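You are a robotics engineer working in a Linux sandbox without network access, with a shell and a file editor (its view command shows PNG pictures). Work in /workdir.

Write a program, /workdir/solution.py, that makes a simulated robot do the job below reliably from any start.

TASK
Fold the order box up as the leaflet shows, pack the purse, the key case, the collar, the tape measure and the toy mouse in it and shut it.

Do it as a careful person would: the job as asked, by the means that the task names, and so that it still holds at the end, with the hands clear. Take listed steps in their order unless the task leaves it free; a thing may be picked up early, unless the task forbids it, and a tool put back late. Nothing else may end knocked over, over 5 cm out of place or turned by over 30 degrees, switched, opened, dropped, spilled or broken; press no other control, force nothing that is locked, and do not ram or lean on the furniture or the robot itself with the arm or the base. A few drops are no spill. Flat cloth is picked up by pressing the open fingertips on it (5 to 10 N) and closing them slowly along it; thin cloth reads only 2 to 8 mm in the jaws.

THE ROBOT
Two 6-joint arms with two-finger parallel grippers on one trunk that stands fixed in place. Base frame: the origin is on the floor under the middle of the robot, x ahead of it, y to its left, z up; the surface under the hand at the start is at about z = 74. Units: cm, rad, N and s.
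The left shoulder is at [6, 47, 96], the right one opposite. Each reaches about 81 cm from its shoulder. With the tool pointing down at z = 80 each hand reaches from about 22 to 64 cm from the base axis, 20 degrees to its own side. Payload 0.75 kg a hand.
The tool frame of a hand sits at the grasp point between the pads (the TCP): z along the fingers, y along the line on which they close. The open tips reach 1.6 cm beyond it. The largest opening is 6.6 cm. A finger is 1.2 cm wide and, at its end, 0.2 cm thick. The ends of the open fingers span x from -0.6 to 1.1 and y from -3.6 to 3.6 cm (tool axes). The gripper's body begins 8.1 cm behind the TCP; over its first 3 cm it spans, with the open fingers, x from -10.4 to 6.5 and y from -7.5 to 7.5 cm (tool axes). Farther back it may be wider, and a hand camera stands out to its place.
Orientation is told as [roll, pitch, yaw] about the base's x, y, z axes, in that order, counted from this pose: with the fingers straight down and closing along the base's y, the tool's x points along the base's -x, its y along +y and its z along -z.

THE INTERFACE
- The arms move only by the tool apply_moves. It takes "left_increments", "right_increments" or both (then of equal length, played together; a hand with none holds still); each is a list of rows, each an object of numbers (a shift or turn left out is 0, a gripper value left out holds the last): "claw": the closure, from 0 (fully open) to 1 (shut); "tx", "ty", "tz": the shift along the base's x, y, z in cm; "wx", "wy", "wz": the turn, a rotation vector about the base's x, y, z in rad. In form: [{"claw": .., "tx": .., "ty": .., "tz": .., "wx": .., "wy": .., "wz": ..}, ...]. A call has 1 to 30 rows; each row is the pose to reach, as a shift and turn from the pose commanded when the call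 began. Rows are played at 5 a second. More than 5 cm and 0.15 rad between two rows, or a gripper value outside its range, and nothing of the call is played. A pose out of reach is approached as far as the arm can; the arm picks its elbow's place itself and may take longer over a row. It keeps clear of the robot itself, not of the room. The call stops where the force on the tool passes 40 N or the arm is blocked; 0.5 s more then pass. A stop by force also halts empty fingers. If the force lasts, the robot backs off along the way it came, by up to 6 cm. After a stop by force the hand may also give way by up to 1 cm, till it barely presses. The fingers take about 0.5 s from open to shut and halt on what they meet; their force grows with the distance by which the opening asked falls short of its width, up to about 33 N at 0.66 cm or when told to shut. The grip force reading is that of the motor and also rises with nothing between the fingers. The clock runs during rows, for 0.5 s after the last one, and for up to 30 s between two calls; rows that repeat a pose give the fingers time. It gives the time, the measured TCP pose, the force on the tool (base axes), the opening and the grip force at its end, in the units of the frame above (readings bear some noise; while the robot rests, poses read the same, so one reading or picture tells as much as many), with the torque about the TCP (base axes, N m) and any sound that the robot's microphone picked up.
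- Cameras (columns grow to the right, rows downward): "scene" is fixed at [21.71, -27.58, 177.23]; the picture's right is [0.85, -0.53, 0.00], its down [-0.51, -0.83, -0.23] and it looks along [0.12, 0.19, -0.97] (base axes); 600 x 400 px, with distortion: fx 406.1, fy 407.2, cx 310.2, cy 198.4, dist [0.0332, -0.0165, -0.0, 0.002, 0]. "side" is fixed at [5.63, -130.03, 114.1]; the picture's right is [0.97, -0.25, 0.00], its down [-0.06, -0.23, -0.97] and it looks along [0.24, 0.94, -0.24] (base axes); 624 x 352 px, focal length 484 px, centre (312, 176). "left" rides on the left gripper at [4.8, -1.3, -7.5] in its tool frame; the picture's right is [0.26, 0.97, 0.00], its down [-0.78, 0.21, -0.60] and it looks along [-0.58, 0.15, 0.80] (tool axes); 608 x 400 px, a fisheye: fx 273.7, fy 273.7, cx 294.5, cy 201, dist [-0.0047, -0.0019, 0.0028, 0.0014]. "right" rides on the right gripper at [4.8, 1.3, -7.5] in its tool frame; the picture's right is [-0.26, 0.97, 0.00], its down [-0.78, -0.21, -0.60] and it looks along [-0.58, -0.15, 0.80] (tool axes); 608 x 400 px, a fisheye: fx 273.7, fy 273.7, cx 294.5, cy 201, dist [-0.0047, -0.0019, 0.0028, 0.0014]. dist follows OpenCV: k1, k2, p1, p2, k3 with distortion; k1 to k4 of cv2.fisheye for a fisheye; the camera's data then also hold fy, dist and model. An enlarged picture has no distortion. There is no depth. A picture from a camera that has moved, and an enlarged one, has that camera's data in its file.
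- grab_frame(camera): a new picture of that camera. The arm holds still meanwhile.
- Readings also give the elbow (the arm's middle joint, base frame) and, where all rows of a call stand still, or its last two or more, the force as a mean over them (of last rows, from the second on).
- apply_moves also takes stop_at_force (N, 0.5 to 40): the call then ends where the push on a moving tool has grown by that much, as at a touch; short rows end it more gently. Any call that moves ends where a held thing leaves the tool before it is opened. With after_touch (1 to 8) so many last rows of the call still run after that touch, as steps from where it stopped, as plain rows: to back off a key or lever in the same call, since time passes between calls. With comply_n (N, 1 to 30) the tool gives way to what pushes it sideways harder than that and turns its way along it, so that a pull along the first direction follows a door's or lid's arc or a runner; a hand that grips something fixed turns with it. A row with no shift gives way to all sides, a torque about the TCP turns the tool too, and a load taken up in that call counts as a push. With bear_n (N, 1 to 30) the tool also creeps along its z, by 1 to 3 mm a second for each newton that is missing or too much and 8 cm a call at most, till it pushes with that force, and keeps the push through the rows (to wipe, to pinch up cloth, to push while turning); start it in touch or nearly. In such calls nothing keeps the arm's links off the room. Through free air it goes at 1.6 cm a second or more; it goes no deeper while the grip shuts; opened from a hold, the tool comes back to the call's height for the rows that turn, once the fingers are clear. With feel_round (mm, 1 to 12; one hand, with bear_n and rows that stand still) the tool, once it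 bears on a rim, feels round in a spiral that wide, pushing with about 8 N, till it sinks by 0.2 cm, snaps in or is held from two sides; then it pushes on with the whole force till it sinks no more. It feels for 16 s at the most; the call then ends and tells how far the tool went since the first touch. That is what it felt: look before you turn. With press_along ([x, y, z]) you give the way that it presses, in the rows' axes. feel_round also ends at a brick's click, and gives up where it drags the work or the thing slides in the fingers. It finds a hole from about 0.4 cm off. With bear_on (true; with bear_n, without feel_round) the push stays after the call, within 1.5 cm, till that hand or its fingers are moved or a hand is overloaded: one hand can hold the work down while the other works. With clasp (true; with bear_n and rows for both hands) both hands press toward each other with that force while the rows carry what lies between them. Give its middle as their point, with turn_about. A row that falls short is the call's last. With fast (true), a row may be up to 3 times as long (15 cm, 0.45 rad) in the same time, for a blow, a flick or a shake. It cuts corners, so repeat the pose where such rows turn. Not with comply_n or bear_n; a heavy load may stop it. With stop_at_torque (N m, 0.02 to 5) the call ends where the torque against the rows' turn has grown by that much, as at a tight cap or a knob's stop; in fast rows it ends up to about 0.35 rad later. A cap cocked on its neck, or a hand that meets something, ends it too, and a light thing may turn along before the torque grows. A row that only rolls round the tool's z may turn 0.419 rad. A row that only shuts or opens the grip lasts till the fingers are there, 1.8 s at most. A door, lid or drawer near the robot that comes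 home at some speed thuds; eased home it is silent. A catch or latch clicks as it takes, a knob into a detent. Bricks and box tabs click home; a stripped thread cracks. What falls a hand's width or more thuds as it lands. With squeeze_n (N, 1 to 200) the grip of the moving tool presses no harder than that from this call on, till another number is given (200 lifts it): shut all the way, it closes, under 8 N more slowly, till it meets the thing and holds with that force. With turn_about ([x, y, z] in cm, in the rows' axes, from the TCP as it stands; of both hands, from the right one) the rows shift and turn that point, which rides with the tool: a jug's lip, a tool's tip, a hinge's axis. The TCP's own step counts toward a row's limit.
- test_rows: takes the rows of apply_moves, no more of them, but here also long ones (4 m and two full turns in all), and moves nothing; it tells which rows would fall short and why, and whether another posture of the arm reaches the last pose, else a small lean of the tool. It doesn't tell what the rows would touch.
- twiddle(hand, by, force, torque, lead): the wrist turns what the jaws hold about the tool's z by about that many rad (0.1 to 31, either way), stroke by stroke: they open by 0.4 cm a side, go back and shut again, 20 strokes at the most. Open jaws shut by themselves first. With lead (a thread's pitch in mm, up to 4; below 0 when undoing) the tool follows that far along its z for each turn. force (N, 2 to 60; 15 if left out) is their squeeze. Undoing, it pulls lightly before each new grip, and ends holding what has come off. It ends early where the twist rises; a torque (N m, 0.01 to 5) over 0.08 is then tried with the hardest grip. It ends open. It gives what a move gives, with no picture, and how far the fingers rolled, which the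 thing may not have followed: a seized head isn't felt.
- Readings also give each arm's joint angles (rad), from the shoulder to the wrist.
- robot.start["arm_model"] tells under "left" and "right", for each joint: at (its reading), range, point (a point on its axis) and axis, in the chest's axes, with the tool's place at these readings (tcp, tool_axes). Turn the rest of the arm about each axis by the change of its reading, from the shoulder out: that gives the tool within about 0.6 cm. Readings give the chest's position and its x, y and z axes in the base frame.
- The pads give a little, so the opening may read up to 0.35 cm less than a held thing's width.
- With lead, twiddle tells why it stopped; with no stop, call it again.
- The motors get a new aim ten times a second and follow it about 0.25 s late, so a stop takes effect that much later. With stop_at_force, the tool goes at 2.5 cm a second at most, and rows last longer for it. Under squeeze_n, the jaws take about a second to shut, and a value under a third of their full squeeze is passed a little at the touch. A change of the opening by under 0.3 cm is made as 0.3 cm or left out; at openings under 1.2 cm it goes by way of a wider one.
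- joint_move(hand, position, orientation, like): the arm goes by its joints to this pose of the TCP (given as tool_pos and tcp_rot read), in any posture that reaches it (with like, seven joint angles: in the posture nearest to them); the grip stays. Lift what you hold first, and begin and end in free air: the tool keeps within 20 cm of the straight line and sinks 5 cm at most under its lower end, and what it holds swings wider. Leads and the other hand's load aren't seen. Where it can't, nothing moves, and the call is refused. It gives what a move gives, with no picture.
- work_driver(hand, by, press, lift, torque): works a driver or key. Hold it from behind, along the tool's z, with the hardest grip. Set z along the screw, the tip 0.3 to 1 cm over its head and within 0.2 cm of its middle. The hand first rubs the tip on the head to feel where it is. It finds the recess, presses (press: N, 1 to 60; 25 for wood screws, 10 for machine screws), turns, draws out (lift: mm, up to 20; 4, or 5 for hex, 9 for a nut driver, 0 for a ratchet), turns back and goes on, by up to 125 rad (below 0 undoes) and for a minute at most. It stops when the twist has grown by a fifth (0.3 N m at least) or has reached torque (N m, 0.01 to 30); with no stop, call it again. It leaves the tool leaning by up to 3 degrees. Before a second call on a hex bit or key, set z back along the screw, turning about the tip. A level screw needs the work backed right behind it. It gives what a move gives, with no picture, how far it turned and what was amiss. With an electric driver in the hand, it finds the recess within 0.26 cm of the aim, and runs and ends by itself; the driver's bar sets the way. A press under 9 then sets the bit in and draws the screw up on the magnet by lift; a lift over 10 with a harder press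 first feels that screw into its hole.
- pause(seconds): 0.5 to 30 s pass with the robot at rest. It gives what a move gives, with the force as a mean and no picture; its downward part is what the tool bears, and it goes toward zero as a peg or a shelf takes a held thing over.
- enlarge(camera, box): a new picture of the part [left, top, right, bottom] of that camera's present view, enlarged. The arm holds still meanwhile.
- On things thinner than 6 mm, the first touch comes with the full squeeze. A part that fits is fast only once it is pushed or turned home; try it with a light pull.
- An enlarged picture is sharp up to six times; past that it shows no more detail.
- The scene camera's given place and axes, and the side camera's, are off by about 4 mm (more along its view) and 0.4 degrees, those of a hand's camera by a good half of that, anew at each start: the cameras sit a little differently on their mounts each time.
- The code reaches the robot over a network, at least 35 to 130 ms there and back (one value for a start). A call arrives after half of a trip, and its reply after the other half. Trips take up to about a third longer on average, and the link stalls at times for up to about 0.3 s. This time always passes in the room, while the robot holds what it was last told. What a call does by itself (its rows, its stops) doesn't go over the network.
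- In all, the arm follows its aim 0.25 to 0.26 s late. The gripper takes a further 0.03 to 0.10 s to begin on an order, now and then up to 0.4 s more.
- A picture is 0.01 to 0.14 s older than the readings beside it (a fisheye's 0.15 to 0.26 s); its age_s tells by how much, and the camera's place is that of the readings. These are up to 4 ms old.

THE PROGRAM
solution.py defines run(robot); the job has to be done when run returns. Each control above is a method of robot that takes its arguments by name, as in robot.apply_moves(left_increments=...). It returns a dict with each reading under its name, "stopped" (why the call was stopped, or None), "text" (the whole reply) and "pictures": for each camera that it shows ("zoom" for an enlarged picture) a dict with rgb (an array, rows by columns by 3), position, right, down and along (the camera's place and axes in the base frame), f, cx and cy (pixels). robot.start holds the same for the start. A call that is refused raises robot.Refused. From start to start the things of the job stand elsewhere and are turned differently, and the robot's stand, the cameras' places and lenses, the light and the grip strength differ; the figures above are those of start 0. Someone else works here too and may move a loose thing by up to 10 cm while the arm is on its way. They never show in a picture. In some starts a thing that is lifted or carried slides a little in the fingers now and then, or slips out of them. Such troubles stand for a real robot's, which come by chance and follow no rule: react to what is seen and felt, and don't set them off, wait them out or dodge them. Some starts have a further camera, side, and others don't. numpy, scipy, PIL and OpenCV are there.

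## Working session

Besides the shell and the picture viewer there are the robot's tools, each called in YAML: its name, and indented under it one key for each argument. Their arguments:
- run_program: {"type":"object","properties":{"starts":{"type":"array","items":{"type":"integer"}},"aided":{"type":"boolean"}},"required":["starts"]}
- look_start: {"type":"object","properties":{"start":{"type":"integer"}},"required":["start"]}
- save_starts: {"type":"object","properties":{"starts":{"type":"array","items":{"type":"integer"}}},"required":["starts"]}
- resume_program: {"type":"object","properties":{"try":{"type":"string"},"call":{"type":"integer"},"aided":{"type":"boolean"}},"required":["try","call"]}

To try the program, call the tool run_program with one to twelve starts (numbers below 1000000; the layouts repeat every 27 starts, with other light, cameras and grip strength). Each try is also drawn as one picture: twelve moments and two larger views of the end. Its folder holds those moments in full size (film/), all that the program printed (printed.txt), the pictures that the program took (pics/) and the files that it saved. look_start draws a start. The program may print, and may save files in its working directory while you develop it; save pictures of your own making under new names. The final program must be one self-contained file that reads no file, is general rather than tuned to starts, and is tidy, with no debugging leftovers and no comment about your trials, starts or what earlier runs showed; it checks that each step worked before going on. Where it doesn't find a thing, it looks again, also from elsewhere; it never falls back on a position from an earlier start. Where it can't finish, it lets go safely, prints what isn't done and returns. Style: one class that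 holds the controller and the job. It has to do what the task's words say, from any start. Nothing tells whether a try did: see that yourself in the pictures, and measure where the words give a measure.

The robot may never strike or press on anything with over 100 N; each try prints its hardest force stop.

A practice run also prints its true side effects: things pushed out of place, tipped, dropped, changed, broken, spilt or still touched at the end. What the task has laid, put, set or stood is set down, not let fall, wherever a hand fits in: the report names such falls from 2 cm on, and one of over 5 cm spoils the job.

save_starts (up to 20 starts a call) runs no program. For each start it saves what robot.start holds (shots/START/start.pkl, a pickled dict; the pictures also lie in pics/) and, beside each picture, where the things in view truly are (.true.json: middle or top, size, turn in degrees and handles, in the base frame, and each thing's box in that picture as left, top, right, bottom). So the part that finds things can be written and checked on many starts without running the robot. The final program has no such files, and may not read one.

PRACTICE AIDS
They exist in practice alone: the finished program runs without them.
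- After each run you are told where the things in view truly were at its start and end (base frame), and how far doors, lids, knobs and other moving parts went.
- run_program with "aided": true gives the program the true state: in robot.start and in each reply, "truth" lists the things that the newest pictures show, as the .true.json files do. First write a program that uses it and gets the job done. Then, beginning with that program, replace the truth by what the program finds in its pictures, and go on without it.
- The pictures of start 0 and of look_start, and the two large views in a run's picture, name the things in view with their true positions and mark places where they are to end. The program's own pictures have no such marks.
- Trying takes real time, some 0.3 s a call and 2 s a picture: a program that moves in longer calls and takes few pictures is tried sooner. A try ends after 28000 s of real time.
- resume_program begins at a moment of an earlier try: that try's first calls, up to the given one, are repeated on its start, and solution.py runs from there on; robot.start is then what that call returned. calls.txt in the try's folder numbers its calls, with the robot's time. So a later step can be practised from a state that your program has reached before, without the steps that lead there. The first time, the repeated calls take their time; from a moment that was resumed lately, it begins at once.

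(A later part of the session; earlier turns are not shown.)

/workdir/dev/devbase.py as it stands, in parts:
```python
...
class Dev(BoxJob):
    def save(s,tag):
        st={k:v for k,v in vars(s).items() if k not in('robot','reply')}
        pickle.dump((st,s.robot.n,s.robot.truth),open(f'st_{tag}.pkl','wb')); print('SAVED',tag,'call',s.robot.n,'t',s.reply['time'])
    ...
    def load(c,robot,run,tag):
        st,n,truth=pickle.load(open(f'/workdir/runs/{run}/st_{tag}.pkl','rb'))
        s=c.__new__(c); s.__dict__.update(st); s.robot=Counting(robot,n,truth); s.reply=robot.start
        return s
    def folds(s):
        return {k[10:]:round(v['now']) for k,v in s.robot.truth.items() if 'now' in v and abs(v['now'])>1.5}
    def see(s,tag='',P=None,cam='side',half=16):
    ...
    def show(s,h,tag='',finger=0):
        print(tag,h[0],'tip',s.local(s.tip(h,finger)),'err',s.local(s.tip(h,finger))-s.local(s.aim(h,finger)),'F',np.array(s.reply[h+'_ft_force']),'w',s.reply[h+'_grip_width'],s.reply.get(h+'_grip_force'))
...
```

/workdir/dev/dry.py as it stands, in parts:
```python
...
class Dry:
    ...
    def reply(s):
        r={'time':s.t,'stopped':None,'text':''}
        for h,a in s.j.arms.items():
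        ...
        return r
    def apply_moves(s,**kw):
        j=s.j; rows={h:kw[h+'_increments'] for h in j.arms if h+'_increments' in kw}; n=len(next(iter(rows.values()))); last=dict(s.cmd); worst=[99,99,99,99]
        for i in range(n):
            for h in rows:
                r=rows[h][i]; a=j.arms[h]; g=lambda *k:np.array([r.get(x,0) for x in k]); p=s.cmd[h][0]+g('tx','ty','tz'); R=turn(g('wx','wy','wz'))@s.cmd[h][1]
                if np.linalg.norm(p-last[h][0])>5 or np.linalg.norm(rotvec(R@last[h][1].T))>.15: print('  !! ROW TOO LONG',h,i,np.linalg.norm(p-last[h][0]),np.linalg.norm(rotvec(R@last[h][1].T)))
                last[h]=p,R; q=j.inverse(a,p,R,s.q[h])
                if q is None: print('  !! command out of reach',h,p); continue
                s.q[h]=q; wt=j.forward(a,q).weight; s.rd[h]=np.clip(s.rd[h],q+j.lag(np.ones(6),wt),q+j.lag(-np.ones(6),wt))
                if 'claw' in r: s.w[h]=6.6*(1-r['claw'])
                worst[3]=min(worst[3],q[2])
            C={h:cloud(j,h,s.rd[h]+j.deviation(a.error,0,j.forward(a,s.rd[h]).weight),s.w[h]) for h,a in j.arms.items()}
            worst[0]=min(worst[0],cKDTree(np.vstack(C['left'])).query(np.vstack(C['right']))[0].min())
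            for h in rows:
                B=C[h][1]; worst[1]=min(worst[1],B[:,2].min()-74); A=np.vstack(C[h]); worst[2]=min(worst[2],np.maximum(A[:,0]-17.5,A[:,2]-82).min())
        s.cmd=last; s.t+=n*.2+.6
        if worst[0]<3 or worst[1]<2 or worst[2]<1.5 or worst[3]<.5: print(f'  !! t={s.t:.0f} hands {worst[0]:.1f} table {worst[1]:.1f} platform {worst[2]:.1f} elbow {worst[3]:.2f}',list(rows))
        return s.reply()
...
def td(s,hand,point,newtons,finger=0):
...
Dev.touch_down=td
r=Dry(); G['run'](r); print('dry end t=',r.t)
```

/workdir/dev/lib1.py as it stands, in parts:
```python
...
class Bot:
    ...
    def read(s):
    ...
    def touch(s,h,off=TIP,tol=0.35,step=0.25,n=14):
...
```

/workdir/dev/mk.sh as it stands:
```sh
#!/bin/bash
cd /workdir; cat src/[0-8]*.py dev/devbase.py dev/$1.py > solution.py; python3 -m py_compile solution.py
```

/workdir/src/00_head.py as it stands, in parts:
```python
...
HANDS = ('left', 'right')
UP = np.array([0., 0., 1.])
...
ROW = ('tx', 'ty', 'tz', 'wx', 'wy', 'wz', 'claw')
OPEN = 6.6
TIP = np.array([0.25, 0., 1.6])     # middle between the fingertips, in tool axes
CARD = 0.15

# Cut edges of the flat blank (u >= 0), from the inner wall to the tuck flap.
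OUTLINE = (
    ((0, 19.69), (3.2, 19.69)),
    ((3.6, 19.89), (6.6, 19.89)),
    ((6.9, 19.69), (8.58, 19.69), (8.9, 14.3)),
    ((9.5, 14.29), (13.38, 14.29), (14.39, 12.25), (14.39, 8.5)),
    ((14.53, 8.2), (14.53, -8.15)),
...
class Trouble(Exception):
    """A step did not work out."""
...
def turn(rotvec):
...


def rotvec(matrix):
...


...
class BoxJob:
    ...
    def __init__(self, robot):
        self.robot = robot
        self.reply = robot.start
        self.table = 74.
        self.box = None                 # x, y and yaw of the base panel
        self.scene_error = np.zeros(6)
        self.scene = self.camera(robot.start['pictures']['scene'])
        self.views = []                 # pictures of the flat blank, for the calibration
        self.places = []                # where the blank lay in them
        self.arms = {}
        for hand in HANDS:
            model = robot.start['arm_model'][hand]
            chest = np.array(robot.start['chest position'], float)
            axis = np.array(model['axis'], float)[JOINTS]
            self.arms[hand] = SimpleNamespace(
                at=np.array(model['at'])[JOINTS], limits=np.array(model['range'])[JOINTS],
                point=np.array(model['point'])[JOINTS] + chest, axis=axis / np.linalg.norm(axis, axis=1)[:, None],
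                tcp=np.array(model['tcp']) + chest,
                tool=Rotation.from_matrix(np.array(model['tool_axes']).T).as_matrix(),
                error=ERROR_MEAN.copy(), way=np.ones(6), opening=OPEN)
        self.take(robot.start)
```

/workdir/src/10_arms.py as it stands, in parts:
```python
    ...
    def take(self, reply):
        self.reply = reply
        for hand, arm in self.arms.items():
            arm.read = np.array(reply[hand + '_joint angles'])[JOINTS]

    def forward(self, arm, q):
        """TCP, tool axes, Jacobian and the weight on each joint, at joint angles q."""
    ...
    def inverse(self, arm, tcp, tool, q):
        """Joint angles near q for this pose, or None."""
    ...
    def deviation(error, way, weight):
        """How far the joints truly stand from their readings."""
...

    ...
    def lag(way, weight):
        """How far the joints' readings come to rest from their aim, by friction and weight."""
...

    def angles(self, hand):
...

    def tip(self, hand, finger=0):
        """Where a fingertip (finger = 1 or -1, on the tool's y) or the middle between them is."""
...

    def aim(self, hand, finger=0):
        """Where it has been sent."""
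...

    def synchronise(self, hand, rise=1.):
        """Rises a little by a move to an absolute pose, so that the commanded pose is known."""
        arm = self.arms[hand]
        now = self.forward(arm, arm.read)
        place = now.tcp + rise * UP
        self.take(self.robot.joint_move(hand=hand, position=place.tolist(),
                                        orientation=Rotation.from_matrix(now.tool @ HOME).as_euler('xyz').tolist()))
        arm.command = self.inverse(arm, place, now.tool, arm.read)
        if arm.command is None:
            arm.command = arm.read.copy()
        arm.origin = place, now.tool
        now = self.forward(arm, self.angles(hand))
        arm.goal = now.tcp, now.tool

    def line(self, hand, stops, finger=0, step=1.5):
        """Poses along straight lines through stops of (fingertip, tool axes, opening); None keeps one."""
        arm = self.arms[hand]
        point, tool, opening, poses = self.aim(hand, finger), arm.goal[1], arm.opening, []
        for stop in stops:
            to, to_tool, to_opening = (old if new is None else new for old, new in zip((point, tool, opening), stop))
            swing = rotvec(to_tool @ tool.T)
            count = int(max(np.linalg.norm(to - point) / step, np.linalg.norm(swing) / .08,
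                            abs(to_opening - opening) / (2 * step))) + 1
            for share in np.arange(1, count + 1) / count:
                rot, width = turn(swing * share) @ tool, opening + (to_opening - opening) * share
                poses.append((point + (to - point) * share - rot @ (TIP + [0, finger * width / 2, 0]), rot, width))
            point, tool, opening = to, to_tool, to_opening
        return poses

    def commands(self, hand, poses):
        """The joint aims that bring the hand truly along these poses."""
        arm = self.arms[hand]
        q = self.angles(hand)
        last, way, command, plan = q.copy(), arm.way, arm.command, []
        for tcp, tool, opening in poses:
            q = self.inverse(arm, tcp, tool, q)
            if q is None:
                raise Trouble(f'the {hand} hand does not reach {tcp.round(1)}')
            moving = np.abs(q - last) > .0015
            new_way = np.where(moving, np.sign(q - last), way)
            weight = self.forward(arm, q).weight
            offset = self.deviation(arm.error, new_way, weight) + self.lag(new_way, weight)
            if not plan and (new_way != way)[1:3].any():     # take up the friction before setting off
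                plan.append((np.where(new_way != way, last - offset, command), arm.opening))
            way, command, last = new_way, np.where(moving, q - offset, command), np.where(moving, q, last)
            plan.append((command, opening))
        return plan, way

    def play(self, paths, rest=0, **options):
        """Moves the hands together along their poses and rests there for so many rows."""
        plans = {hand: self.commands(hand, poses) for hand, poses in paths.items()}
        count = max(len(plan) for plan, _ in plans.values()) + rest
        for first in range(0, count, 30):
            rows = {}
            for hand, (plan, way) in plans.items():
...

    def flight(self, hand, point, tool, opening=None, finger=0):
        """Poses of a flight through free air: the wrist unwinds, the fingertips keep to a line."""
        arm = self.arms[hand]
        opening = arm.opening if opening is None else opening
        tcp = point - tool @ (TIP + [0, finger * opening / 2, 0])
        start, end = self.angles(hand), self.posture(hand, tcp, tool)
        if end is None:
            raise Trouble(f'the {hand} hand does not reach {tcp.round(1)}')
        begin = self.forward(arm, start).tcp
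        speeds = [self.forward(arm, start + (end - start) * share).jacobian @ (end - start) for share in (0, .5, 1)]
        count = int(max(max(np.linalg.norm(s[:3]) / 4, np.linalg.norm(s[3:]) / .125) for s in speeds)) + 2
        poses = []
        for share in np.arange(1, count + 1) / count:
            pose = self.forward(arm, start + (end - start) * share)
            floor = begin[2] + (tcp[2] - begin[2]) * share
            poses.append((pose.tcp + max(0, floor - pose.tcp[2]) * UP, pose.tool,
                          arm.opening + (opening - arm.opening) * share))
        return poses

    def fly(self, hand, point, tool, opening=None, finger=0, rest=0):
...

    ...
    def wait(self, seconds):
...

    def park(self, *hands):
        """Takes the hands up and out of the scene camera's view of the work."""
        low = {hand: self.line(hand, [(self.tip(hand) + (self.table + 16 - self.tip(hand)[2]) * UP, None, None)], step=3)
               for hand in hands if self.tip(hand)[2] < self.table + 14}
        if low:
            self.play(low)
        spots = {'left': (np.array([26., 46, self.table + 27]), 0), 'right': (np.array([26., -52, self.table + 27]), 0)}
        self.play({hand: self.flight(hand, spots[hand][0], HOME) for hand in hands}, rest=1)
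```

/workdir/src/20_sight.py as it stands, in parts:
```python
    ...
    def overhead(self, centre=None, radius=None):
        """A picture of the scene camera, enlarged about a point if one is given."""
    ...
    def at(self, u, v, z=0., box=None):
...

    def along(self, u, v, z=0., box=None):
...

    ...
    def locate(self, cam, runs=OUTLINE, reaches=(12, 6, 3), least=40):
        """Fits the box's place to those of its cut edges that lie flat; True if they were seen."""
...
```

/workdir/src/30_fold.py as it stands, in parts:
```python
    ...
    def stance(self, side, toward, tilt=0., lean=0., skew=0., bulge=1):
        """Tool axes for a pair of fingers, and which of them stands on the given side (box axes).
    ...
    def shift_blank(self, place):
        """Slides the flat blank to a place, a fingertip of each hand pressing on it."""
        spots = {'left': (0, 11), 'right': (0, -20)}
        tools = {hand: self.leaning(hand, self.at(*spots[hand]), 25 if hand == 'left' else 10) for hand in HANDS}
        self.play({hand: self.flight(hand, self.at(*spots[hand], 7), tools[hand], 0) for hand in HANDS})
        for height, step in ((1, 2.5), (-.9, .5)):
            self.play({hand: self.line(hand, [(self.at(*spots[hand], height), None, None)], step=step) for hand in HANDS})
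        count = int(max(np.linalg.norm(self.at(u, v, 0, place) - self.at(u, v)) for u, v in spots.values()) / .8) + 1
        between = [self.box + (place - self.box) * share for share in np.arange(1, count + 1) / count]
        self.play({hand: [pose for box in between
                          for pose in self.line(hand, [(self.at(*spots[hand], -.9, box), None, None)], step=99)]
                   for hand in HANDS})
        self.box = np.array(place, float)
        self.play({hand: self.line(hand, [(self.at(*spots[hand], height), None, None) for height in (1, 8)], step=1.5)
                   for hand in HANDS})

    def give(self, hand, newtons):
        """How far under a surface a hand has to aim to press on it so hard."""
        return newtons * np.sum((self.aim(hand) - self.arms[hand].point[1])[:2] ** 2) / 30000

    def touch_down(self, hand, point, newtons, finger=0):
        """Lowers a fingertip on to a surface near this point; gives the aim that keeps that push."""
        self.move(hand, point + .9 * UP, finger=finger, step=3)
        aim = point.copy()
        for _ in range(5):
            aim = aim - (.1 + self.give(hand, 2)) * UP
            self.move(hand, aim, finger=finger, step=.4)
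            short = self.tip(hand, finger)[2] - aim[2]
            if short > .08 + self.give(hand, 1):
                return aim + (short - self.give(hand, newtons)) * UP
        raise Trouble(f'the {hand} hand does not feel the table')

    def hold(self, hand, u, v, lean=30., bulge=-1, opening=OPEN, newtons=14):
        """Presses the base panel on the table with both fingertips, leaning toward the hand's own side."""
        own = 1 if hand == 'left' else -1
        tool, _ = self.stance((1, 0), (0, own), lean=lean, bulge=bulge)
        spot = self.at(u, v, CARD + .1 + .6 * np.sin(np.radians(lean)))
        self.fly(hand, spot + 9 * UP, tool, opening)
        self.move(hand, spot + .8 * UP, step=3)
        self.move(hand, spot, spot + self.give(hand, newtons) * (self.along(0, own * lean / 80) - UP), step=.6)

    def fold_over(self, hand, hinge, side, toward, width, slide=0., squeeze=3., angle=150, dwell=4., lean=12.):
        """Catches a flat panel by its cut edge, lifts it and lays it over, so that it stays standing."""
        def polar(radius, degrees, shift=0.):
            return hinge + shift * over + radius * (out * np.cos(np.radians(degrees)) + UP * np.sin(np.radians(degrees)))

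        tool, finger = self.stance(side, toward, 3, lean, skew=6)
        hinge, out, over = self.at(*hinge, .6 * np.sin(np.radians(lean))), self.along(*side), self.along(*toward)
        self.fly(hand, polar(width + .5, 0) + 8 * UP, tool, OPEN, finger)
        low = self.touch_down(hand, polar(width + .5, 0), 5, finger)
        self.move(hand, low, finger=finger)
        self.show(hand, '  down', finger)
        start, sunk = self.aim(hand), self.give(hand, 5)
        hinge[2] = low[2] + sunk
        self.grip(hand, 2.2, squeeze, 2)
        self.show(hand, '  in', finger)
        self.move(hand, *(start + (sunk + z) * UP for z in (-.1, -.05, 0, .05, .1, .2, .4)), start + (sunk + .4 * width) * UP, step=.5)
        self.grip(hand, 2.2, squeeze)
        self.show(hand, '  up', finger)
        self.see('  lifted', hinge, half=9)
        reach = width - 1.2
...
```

```bash
cd /workdir; python3 - <<'E'
s=open('src/10_arms.py').read()
a=s.index("    def line(self"); b=s.index("    def flight(self")
s=s[:a]+'''    def line(self, hand, stops, finger=0, step=1.5):
        """Poses along straight lines through stops of (fingertip, tool axes, opening, push); None keeps one."""
        arm = self.arms[hand]
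        was, poses = (self.aim(hand, finger), arm.goal[1], arm.opening, arm.push), []
        for stop in stops:
            stop = (*stop, None, None, None) if isinstance(stop, tuple) else (stop, None, None, None)
            to = tuple(old if new is None else new for old, new in zip(was, stop))
            swing = rotvec(to[1] @ was[1].T)
            count = int(max(np.linalg.norm(to[0] - was[0]) / step, np.linalg.norm(swing) / .08,
                            abs(to[2] - was[2]) / (2 * step), np.linalg.norm(to[3] - was[3]) / 6)) + 1
            for share in np.arange(1, count + 1) / count:
                point, opening, push = (was[k] + (to[k] - was[k]) * share for k in (0, 2, 3))
                tool = turn(swing * share) @ was[1]
                lever = tool @ (TIP + [0, finger * opening / 2, 0])
                poses.append((point - lever, tool, opening, np.r_[push, np.cross(lever, push)]))
            was = to
        return poses

    def commands(self, hand, poses):
        """The joint aims that bring the hand truly along these poses, with their pushes."""
        arm = self.arms[hand]
        q, last, way, plan = self.angles(hand), arm.last, arm.way, []
        for tcp, tool, opening, wrench in poses:
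            q = self.inverse(arm, tcp, tool, q)
            if q is None:
                raise Trouble(f'the {hand} hand does not reach {tcp.round(1)}')
            pose = self.forward(arm, q)
            strain = pose.jacobian.T @ wrench / STIFFNESS
            moving = np.abs(q + .3 * strain - last) > .0015
            new_way = np.where(moving, np.sign(q + .3 * strain - last), way)
            friction = [self.deviation(arm.error, w, pose.weight) + self.lag(w, pose.weight) for w in (way, new_way)]
            if not plan and (new_way != way)[1:3].any():     # take up the friction before setting off
                plan.append((arm.command + friction[0] - friction[1], arm.opening))
            way, last = new_way, np.where(moving, q + .3 * strain, last)
            plan.append((q + strain - friction[1], opening))
        return plan, way, last

    def play(self, paths, rest=0, **options):
        """Moves the hands together along their poses and rests there for so many rows."""
        plans = {hand: self.commands(hand, poses) for hand, poses in paths.items()}
        count = max(len(plan[0]) for plan in plans.values()) + rest
        for first in range(0, count, 30):
            rows = {}
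            for hand, (plan, way, last) in plans.items():
                arm, rows[hand + '_increments'] = self.arms[hand], []
                for index in range(first, min(first + 30, count)):
                    arm.command, opening = plan[min(index, len(plan) - 1)]
                    pose = self.forward(arm, arm.command)
                    row = np.r_[pose.tcp - arm.origin[0], rotvec(pose.tool @ arm.origin[1].T), 1 - opening / OPEN]
                    keys = ROW if opening != arm.opening else ROW[:6]
                    rows[hand + '_increments'].append(dict(zip(keys, row.round(6).tolist())))
                    arm.opening = opening
                arm.origin, arm.way, arm.last = (pose.tcp, pose.tool), way, last
                arm.goal, arm.push = paths[hand][-1][:2], paths[hand][-1][3][:3]
            self.take(self.robot.apply_moves(**rows, **options))
            if self.reply['stopped'] or 'reach' in self.reply['text']:
                raise Trouble(f'a move was stopped: {self.reply["stopped"] or "out of reach"}')

    def move(self, hand, *stops, finger=0, step=1.5, rest=0, **options):
        self.play({hand: self.line(hand, stops, finger, step)}, rest, **options)

'''+s[b:]
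s=s.replace("""                          arm.opening + (opening - arm.opening) * share))""","""                          arm.opening + (opening - arm.opening) * share, np.zeros(6)))""")
s=s.replace("""        arm.origin = place, now.tool
        now = self.forward(arm, self.angles(hand))
        arm.goal = now.tcp, now.tool
""","""        arm.origin = place, now.tool
        self.settle(hand)

    def settle(self, hand):
        \"\"\"Takes the hand's present pose for its goal.\"\"\"
        arm = self.arms[hand]
        arm.last = self.angles(hand)
        now = self.forward(arm, arm.last)
        arm.goal, arm.push = (now.tcp, now.tool), FREE
""")
s=s.replace("self.line(hand, [(self.tip(hand) + (self.table + 16 - self.tip(hand)[2]) * UP, None, None)], step=3)","self.line(hand, [self.tip(hand) + (self.table + 16 - self.tip(hand)[2]) * UP], step=3)")
open('src/10_arms.py','w').write(s)
s=open('src/20_sight.py').read()
s=s.replace("""        for hand, arm in self.arms.items():
            now = self.forward(arm, self.angles(hand))
            arm.goal = now.tcp, now.tool
""","""        for hand in HANDS:
            self.settle(hand)
""")
open('src/20_sight.py','w').write(s)
s=open('src/00_head.py').read()
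s=s.replace("CARD = 0.15\n","CARD = 0.15\nFREE = np.zeros(3)                  # no push\nSTIFFNESS = np.array([150, 290, 450, 95, 95, 20.]) * 100    # of the joints, N cm per rad\n")
open('src/00_head.py','w').write(s)
s=open('dev/devbase.py').read()
s=s.replace("s.reply=robot.start\n        return s","s.reply=robot.start\n        for h,a in s.arms.items():\n            if not hasattr(a,'last'): s.settle(h)\n        return s")
open('dev/devbase.py','w').write(s)
s=open('src/30_fold.py').read()
i=s.index('    def give(self')
s=s[:i]+'''    def touch_down(self, hand, point, newtons, finger=0):
        """Sets a fingertip on a surface near this point and presses so hard; gives the point of touch."""
        self.move(hand, point + .9 * UP, finger=finger, step=3)
        self.move(hand, point + .1 * UP, (point, None, None, -newtons * UP), finger=finger, step=.45)
        return np.r_[point[:2], self.tip(hand, finger)[2]]

    def hold(self, hand, u, v, lean=30., bulge=-1, opening=OPEN, newtons=16):
        """Presses the base panel on the table, leaning toward the hand's own side."""
        tool, _ = self.stance((1, 0), (0, 1 if hand == 'left' else -1), lean=lean, bulge=bulge)
        spot = self.at(u, v, CARD + .1 + .6 * np.sin(np.radians(lean)))
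        self.fly(hand, spot + 9 * UP, tool, opening)
        self.touch_down(hand, spot, newtons)

    def fold_over(self, hand, hinge, side, toward, width, slide=0., push=12., press=7., angle=150, dwell=4., lean=0., tilt=3., skew=0., pin=0.):
        """Catches a flat panel by its cut edge, lifts it and lays it over, so that it stays standing."""
        def tool(tilt):
            return self.stance(side, toward, tilt, lean, skew)[0]

        def ray(degrees):
            return out * np.cos(np.radians(degrees)) + UP * np.sin(np.radians(degrees))

        finger = self.stance(side, toward, tilt, lean, skew)[1]
        hinge, out, over = self.at(*hinge, .08 + .6 * np.sin(np.radians(lean))), self.along(*side), self.along(*toward)
        self.fly(hand, hinge + (width + .5) * out + 8 * UP, tool(tilt), OPEN, finger)
        hinge[2] = self.touch_down(hand, hinge + (width + .5) * out, press, finger)[2]
        self.show(hand, '  down', finger)
        self.move(hand, (hinge + width * out, None, None, -push * out - press * UP), finger=finger, step=.3)
        self.show(hand, '  in', finger)
        lift = [(hinge + (width - degrees / 50) * ray(degrees), tool(tilt - pin * .7 * min(degrees, 40 - degrees)), None,
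                 -push * min(1, 1.4 - degrees / 50) * out) for degrees in (4, 10, 20, 30, 40)]
        self.move(hand, *lift, finger=finger, step=.6)
        print('  radius', np.linalg.norm(np.cross(self.tip(hand, finger) - hinge, over)).round(2), 'of', width)
        self.see('  lifted', hinge, half=9)
        reach = width - 1.2
        self.move(hand, (hinge + reach * ray(55), None, None, FREE), (hinge + reach * ray(80) + slide * over, None, 2.5),
                  *(hinge + reach * ray(degrees) + slide * over for degrees in (105, 130, angle)), finger=finger, step=1)
        self.see('  over', hinge, half=9)
        self.wait(dwell)
        self.move(hand, *(hinge + radius * ray(degrees) + slide * over
                          for radius, degrees in ((reach, 120), (width + 1.5, 100), (width + 3, 90))), finger=finger)
        self.see('  free', hinge, half=9)
'''
s=s.replace("[(self.at(*spots[hand], height), None, None)]","[self.at(*spots[hand], height)]").replace("[(self.at(*spots[hand], -.9, box), None, None)]","[self.at(*spots[hand], -.9, box)]").replace("[(self.at(*spots[hand], height), None, None) for height in (1, 8)]","[self.at(*spots[hand], height) for height in (1, 8)]")
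open('src/30_fold.py','w').write(s)
s=open('dev/dry.py').read()
a=s.index("def td("); b=s.index("r=Dry();")
s=s[:a]+s[b:]
s=s.replace("            worst[3]=min","            worst[3]=min")
open('dev/dry.py','w').write(s)
E
cat > dev/x2.py <<'E'
def run(robot):
    j=Dev.load(robot,'023_start4','s'); at=j.at; dry=getattr(j,'dry',0)
    def refit(runs=OUTLINE):
        if not dry: b=j.box.copy(); print('refit',j.locate(j.overhead(at(0,-7),30),runs),(j.box-b)*[1,1,57])
    j.hold('left',0,2,32,1,opening=0,newtons=18); j.show('left','hold'); refit()
    print('near'); j.fold_over('right',(-9.1,1),(-1,0),(0,-1),5.43,slide=4); refit()
    print('far'); j.fold_over('right',(9.1,1),(1,0),(0,-1),5.43,slide=4,lean=20,skew=8); refit()
    j.save('w')
    print('flap'); j.fold_over('right',(0,-30.1),(0,-1),(1,0),4.6,angle=165,pin=1); refit()
E
dev/mk.sh x2; python3 dev/dry.py | grep  "!!\|dry\|Error"
```

```text
  !! t=8 hands 43.9 table 1.8 platform 13.4 elbow 1.07 ['left']
  !! t=14 hands 1.5 table 10.4 platform 2.6 elbow 1.76 ['right']
  !! t=15 hands 1.3 table 9.1 platform 2.5 elbow 1.80 ['right']
  !! t=16 hands 0.8 table 8.8 platform 2.5 elbow 1.76 ['right']
  !! t=19 hands 0.6 table 8.8 platform 4.2 elbow 1.71 ['right']
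  !! t=22 hands 0.3 table 11.1 platform 5.8 elbow 1.68 ['right']
  !! t=29 hands 0.8 table 11.1 platform 8.0 elbow 1.72 ['right']
  !! t=31 hands 0.6 table 15.1 platform 9.3 elbow 0.95 ['right']
  !! t=34 hands 2.7 table 6.1 platform 18.7 elbow 1.00 ['right']
  !! t=35 hands 0.8 table 4.4 platform 18.1 elbow 1.01 ['right']
  !! t=38 hands 0.6 table 4.4 platform 18.1 elbow 1.04 ['right']
  !! t=41 hands 0.9 table 7.9 platform 19.1 elbow 1.19 ['right']
dry end t= 67.20000000000002
```

```bash
cd /workdir; ls; ls src dev runs | head -120; wc -l src/* dev/*.py
```

```text
__pycache__
dev
k.pkl
pics
runs
shots
solution.py
src
start0
dev:
blank.png
devbase.py
dry.py
e1.py
e2.py
e3.py
e4.py
e5.py
e6.py
e7.py
fit0.py
fit1.py
fit2.py
kin.py
kin2.py
kinc.py
lay.py
lib0.py
lib1.py
m0.png
m1.png
m2.png
mk.sh
mont.py
util.py
v.png
x1.py
x2.py
x3.py

runs:
003_start25
004_start25
005_start25
006_start25
006_start4
007_start25
007_start4
008_start25
009_start23
010_start23
011_start23
012_start23
013_start23
014_start23
015_start23
016_start23
017_start23
018_start22
018_start4
019_start23
019_start4
020_start4
021_start4
022_start4
023_start4
024_start4
025_start4
026_start4
027_start4
028_start4
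029_start4
030_start4
031_start4
032_start4
033_start4
034_start4

src:
00_head.py
10_arms.py
20_sight.py
30_fold.py
  125 src/00_head.py
  195 src/10_arms.py
  204 src/20_sight.py
   78 src/30_fold.py
   46 dev/devbase.py
   58 dev/dry.py
   28 dev/e1.py
   26 dev/e2.py
   22 dev/e3.py
   11 dev/e4.py
   20 dev/e5.py
   19 dev/e6.py
   23 dev/e7.py
   62 dev/fit0.py
   20 dev/fit1.py
    7 dev/fit2.py
   55 dev/kin.py
   38 dev/kin2.py
   20 dev/kinc.py
   20 dev/lay.py
   63 dev/lib0.py
  138 dev/lib1.py
   23 dev/mont.py
   20 dev/util.py
   13 dev/x1.py
    9 dev/x2.py
   16 dev/x3.py
 1359 total
```

```bash
cd /workdir; cat src/00_head.py src/10_arms.py
```

```text
"""Folds the order box, packs the five goods in it and shuts it.

Units are cm, rad and s.  The box frame (u, v, z) has its origin under the middle of the base
panel, u across the box, v toward the front wall and z up from the table.
"""
from types import SimpleNamespace

import cv2
import numpy as np
from scipy.ndimage import map_coordinates
from scipy.optimize import least_squares
from scipy.spatial.transform import Rotation

HANDS = ('left', 'right')
UP = np.array([0., 0., 1.])
HOME = np.diag([-1., 1., -1.])      # tool axes at roll = pitch = yaw = 0
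JOINTS = [0, 1, 3, 4, 5, 6]         # the third reading belongs to no joint
ROW = ('tx', 'ty', 'tz', 'wx', 'wy', 'wz', 'claw')
OPEN = 6.6
TIP = np.array([0.25, 0., 1.6])     # middle between the fingertips, in tool axes
CARD = 0.15
FREE = np.zeros(3)                  # no push
STIFFNESS = np.array([150, 290, 450, 95, 95, 20.]) * 100    # of the joints, N cm per rad

# Cut edges of the flat blank (u >= 0), from the inner wall to the tuck flap.
OUTLINE = (
    ((0, 19.69), (3.2, 19.69)),
    ((3.6, 19.89), (6.6, 19.89)),
    ((6.9, 19.69), (8.58, 19.69), (8.9, 14.3)),
    ((9.5, 14.29), (13.38, 14.29), (14.39, 12.25), (14.39, 8.5)),
    ((14.53, 8.2), (14.53, -8.15)),
    ((14.38, -8.4), (14.38, -12.08), (13.35, -14.09), (9.5, -14.09)),
    ((9.75, -14.58), (10.57, -15.1), (11.58, -16.18), (12.55, -17.67), (13.46, -19.5), (13.45, -27.73),
     (8.9, -29.55)),
    ((8.3, -30.15), (7.1, -34.7), (0, -34.7)),
)

# An arm's errors: zero, play and sag of each joint, then shift and turn of its camera's mount.
ERROR_MEAN = np.r_[np.zeros(12), np.radians([0, .2, .5, 0, 0, 0]), np.zeros(6)]
ERROR_SPREAD = np.r_[np.radians([1, 1, 1, 2.5, 1.5, 2.5]), np.radians([.08, .08, .08, .15, .1, .25]),
                     np.radians([.01, .6, 1, 1, 1, .01]), [.15] * 3, [.004] * 3]


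class Trouble(Exception):
    """A step did not work out."""


def unit(v):
    return np.asarray(v, float) / np.linalg.norm(v)


def turn(rotvec):
    return cv2.Rodrigues(np.asarray(rotvec, float))[0]


def rotvec(matrix):
    return Rotation.from_matrix(matrix).as_rotvec()


def axes(fingers, closing):
    """Tool axes with the fingers along one direction, closing as nearly as can be along another."""
    z = unit(fingers)
    y = unit(closing - z * (z @ closing))
    return np.c_[np.cross(y, z), y, z]


def heading(degrees):
    return np.array([np.cos(np.radians(degrees)), np.sin(np.radians(degrees)), 0.])


def project(cam, points):
    x, y, z = np.moveaxis((points - cam.position) @ cam.axes, -1, 0)
    k = cam.dist
    if cam.model == 'fisheye':
        r = np.hypot(x, y) + 1e-12
        t = np.minimum(np.arctan2(r, z), 1.5)
        gain = t * (1 + k[0] * t ** 2 + k[1] * t ** 4 + k[2] * t ** 6 + k[3] * t ** 8) / r
        x, y = x * gain, y * gain
    else:
        x, y = x / np.maximum(z, 1e-3), y / np.maximum(z, 1e-3)
        if k is not None:
            r = np.minimum(x * x + y * y, 2)
            gain = 1 + k[0] * r + k[1] * r ** 2 + k[4] * r ** 3
            x, y = (x * gain + 2 * k[2] * x * y + k[3] * (r + 2 * x * x),
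                    y * gain + 2 * k[3] * x * y + k[2] * (r + 2 * y * y))
    return np.stack([cam.cx + cam.fx * x, cam.cy + cam.fy * y], -1)


def nudged(cam, change):
    """The camera shifted by change[:3] and turned by change[3:]."""
    return SimpleNamespace(**{**vars(cam), 'position': cam.position + change[:3],
                              'axes': turn(change[3:]) @ cam.axes})


def sample(image, pixels):
    """The picture's colours at these places; black beyond its border."""
    return np.stack([map_coordinates(image[..., k], [pixels[..., 1], pixels[..., 0]], order=1)
                     for k in range(3)], -1)


class BoxJob:
    """The controller of the two arms and the job that they do."""

    def __init__(self, robot):
        self.robot = robot
        self.reply = robot.start
        self.table = 74.
        self.box = None                 # x, y and yaw of the base panel
        self.scene_error = np.zeros(6)
        self.scene = self.camera(robot.start['pictures']['scene'])
        self.views = []                 # pictures of the flat blank, for the calibration
        self.places = []                # where the blank lay in them
        self.arms = {}
        for hand in HANDS:
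            model = robot.start['arm_model'][hand]
            chest = np.array(robot.start['chest position'], float)
            axis = np.array(model['axis'], float)[JOINTS]
            self.arms[hand] = SimpleNamespace(
                at=np.array(model['at'])[JOINTS], limits=np.array(model['range'])[JOINTS],
                point=np.array(model['point'])[JOINTS] + chest, axis=axis / np.linalg.norm(axis, axis=1)[:, None],
                tcp=np.array(model['tcp']) + chest,
                tool=Rotation.from_matrix(np.array(model['tool_axes']).T).as_matrix(),
                error=ERROR_MEAN.copy(), way=np.ones(6), opening=OPEN)
        self.take(robot.start)

    # ---------------------------------------------------------------- arms

    def take(self, reply):
        self.reply = reply
        for hand, arm in self.arms.items():
            arm.read = np.array(reply[hand + '_joint angles'])[JOINTS]

    def forward(self, arm, q):
        """TCP, tool axes, Jacobian and the weight on each joint, at joint angles q."""
        rot, shift, points, ways = np.eye(3), np.zeros(3), [], []
        for point, axis, angle in zip(arm.point, arm.axis, q - arm.at):
            points.append(rot @ point + shift)
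            ways.append(rot @ axis)
            step = turn(ways[-1] * angle)
            rot, shift = step @ rot, step @ (shift - points[-1]) + points[-1]
        tcp, points, ways = rot @ arm.tcp + shift, np.array(points), np.array(ways)
        weight = np.zeros(6)
        for mass, centre, carriers in ((.35, points[2], 2), (.65, points[4], 3), (.25, tcp, 5)):
            weight[:carriers] -= mass * np.cross(ways, centre - points)[:carriers, 2] / 100
        return SimpleNamespace(tcp=tcp, tool=rot @ arm.tool, points=points, weight=weight,
                               jacobian=np.vstack([np.cross(ways, tcp - points).T, ways.T]))

    def inverse(self, arm, tcp, tool, q):
        """Joint angles near q for this pose, or None."""
        q, scale = np.array(q, float), np.array([1, 1, 1, 30, 30, 30.])
        for _ in range(50):
            now = self.forward(arm, q)
            miss = np.r_[tcp - now.tcp, rotvec(tool @ now.tool.T)] * scale
            if np.abs(miss).max() < 2e-3:
                break
            jac = now.jacobian * scale[:, None]
            step = np.linalg.solve(jac.T @ jac + .3 * np.eye(6), jac.T @ miss)
            q += step * min(1, .3 / np.abs(step).max())
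        inside = (q > arm.limits[:, 0] + .03).all() and (q < arm.limits[:, 1] - .03).all()
        return q if inside and np.abs(miss).max() < .05 and q[2] > .3 else None

    def posture(self, hand, tcp, tool):
        """The joint angles, with the elbow up and the forearm unrolled, for a pose; or None."""
        arm = self.arms[hand]
        was, out = arm.point[4] - arm.point[1], tcp - 20 * tool[:, 2] - arm.point[1]
        waist = arm.at[0] + arm.axis[0, 2] * np.arctan2(np.cross(was, out)[2], was[:2] @ out[:2])
        q = np.array([waist, .4, 1.4, 0, 1.2, 0])
        pose = self.forward(arm, q)
        q[5] = np.clip(rotvec(tool @ pose.tool.T) @ pose.jacobian[3:, 5], -2.9, 2.9)
        q = self.inverse(arm, tcp, tool, q)
        return q if q is not None and abs(q[3]) < 1.75 and q[4] > .15 else None

    @staticmethod
    def deviation(error, way, weight):
        """How far the joints truly stand from their readings."""
        return error[:6] + error[6:12] * way + error[12:18] * weight

    @staticmethod
    def lag(way, weight):
        """How far the joints' readings come to rest from their aim, by friction and weight."""
        forth = np.array([-3, -4 + 16 * weight[1], -2, -4, -4, -3])
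        back = np.array([3, 5 + 75 * weight[1], 14, 4, 4, 3])
        return np.where(way > 0, forth, back) / 1000

    def angles(self, hand):
        arm = self.arms[hand]
        return arm.read + self.deviation(arm.error, arm.way, self.forward(arm, arm.read).weight)

    def tip(self, hand, finger=0):
        """Where a fingertip (finger = 1 or -1, on the tool's y) or the middle between them is."""
        now = self.forward(self.arms[hand], self.angles(hand))
        return now.tcp + now.tool @ (TIP + [0, finger * self.arms[hand].opening / 2, 0])

    def aim(self, hand, finger=0):
        """Where it has been sent."""
        arm = self.arms[hand]
        return arm.goal[0] + arm.goal[1] @ (TIP + [0, finger * arm.opening / 2, 0])

    def synchronise(self, hand, rise=1.):
        """Rises a little by a move to an absolute pose, so that the commanded pose is known."""
        arm = self.arms[hand]
        now = self.forward(arm, arm.read)
        place = now.tcp + rise * UP
        self.take(self.robot.joint_move(hand=hand, position=place.tolist(),
                                        orientation=Rotation.from_matrix(now.tool @ HOME).as_euler('xyz').tolist()))
        arm.command = self.inverse(arm, place, now.tool, arm.read)
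        if arm.command is None:
            arm.command = arm.read.copy()
        arm.origin = place, now.tool
        self.settle(hand)

    def settle(self, hand):
        """Takes the hand's present pose for its goal."""
        arm = self.arms[hand]
        arm.last = self.angles(hand)
        now = self.forward(arm, arm.last)
        arm.goal, arm.push = (now.tcp, now.tool), FREE

    def line(self, hand, stops, finger=0, step=1.5):
        """Poses along straight lines through stops of (fingertip, tool axes, opening, push); None keeps one."""
        arm = self.arms[hand]
        was, poses = (self.aim(hand, finger), arm.goal[1], arm.opening, arm.push), []
        for stop in stops:
            stop = (*stop, None, None, None) if isinstance(stop, tuple) else (stop, None, None, None)
            to = tuple(old if new is None else new for old, new in zip(was, stop))
            swing = rotvec(to[1] @ was[1].T)
            count = int(max(np.linalg.norm(to[0] - was[0]) / step, np.linalg.norm(swing) / .08,
                            abs(to[2] - was[2]) / (2 * step), np.linalg.norm(to[3] - was[3]) / 6)) + 1
            for share in np.arange(1, count + 1) / count:
                point, opening, push = (was[k] + (to[k] - was[k]) * share for k in (0, 2, 3))
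                tool = turn(swing * share) @ was[1]
                lever = tool @ (TIP + [0, finger * opening / 2, 0])
                poses.append((point - lever, tool, opening, np.r_[push, np.cross(lever, push)]))
            was = to
        return poses

    def commands(self, hand, poses):
        """The joint aims that bring the hand truly along these poses, with their pushes."""
        arm = self.arms[hand]
        q, last, way, plan = self.angles(hand), arm.last, arm.way, []
        for tcp, tool, opening, wrench in poses:
            q = self.inverse(arm, tcp, tool, q)
            if q is None:
                raise Trouble(f'the {hand} hand does not reach {tcp.round(1)}')
            pose = self.forward(arm, q)
            strain = pose.jacobian.T @ wrench / STIFFNESS
            moving = np.abs(q + .3 * strain - last) > .0015
            new_way = np.where(moving, np.sign(q + .3 * strain - last), way)
            friction = [self.deviation(arm.error, w, pose.weight) + self.lag(w, pose.weight) for w in (way, new_way)]
            if not plan and (new_way != way)[1:3].any():     # take up the friction before setting off
                plan.append((arm.command + friction[0] - friction[1], arm.opening))
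            way, last = new_way, np.where(moving, q + .3 * strain, last)
            plan.append((q + strain - friction[1], opening))
        return plan, way, last

    def play(self, paths, rest=0, **options):
        """Moves the hands together along their poses and rests there for so many rows."""
        plans = {hand: self.commands(hand, poses) for hand, poses in paths.items()}
        count = max(len(plan[0]) for plan in plans.values()) + rest
        for first in range(0, count, 30):
            rows = {}
            for hand, (plan, way, last) in plans.items():
                arm, rows[hand + '_increments'] = self.arms[hand], []
                for index in range(first, min(first + 30, count)):
                    arm.command, opening = plan[min(index, len(plan) - 1)]
                    pose = self.forward(arm, arm.command)
                    row = np.r_[pose.tcp - arm.origin[0], rotvec(pose.tool @ arm.origin[1].T), 1 - opening / OPEN]
                    keys = ROW if opening != arm.opening else ROW[:6]
                    rows[hand + '_increments'].append(dict(zip(keys, row.round(6).tolist())))
                    arm.opening = opening
                arm.origin, arm.way, arm.last = (pose.tcp, pose.tool), way, last
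                arm.goal, arm.push = paths[hand][-1][:2], paths[hand][-1][3][:3]
            self.take(self.robot.apply_moves(**rows, **options))
            if self.reply['stopped'] or 'reach' in self.reply['text']:
                raise Trouble(f'a move was stopped: {self.reply["stopped"] or "out of reach"}')

    def move(self, hand, *stops, finger=0, step=1.5, rest=0, **options):
        self.play({hand: self.line(hand, stops, finger, step)}, rest, **options)

    def flight(self, hand, point, tool, opening=None, finger=0):
        """Poses of a flight through free air: the wrist unwinds, the fingertips keep to a line."""
        arm = self.arms[hand]
        opening = arm.opening if opening is None else opening
        tcp = point - tool @ (TIP + [0, finger * opening / 2, 0])
        start, end = self.angles(hand), self.posture(hand, tcp, tool)
        if end is None:
            raise Trouble(f'the {hand} hand does not reach {tcp.round(1)}')
        begin = self.forward(arm, start).tcp
        speeds = [self.forward(arm, start + (end - start) * share).jacobian @ (end - start) for share in (0, .5, 1)]
        count = int(max(max(np.linalg.norm(s[:3]) / 4, np.linalg.norm(s[3:]) / .125) for s in speeds)) + 2
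        poses = []
        for share in np.arange(1, count + 1) / count:
            pose = self.forward(arm, start + (end - start) * share)
            floor = begin[2] + (tcp[2] - begin[2]) * share
            poses.append((pose.tcp + max(0, floor - pose.tcp[2]) * UP, pose.tool,
                          arm.opening + (opening - arm.opening) * share, np.zeros(6)))
        return poses

    def fly(self, hand, point, tool, opening=None, finger=0, rest=0):
        self.play({hand: self.flight(hand, point, tool, opening, finger)}, rest)

    def grip(self, hand, opening, newtons, rows=1):
        """Closes the fingers toward an opening, no harder than that; gives the opening they come to."""
        self.take(self.robot.apply_moves(**{hand + '_increments': [{'claw': 1 - opening / OPEN}] * rows},
                                         squeeze_n=newtons))
        self.arms[hand].opening = float(np.clip(self.reply[hand + '_grip_width'], 0, OPEN))
        return self.arms[hand].opening

    def wait(self, seconds):
        self.take(self.robot.pause(seconds=seconds))

    def park(self, *hands):
        """Takes the hands up and out of the scene camera's view of the work."""
        low = {hand: self.line(hand, [self.tip(hand) + (self.table + 16 - self.tip(hand)[2]) * UP], step=3)
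               for hand in hands if self.tip(hand)[2] < self.table + 14}
        if low:
            self.play(low)
        spots = {'left': (np.array([26., 46, self.table + 27]), 0), 'right': (np.array([26., -52, self.table + 27]), 0)}
        self.play({hand: self.flight(hand, spots[hand][0], HOME) for hand in hands}, rest=1)
```

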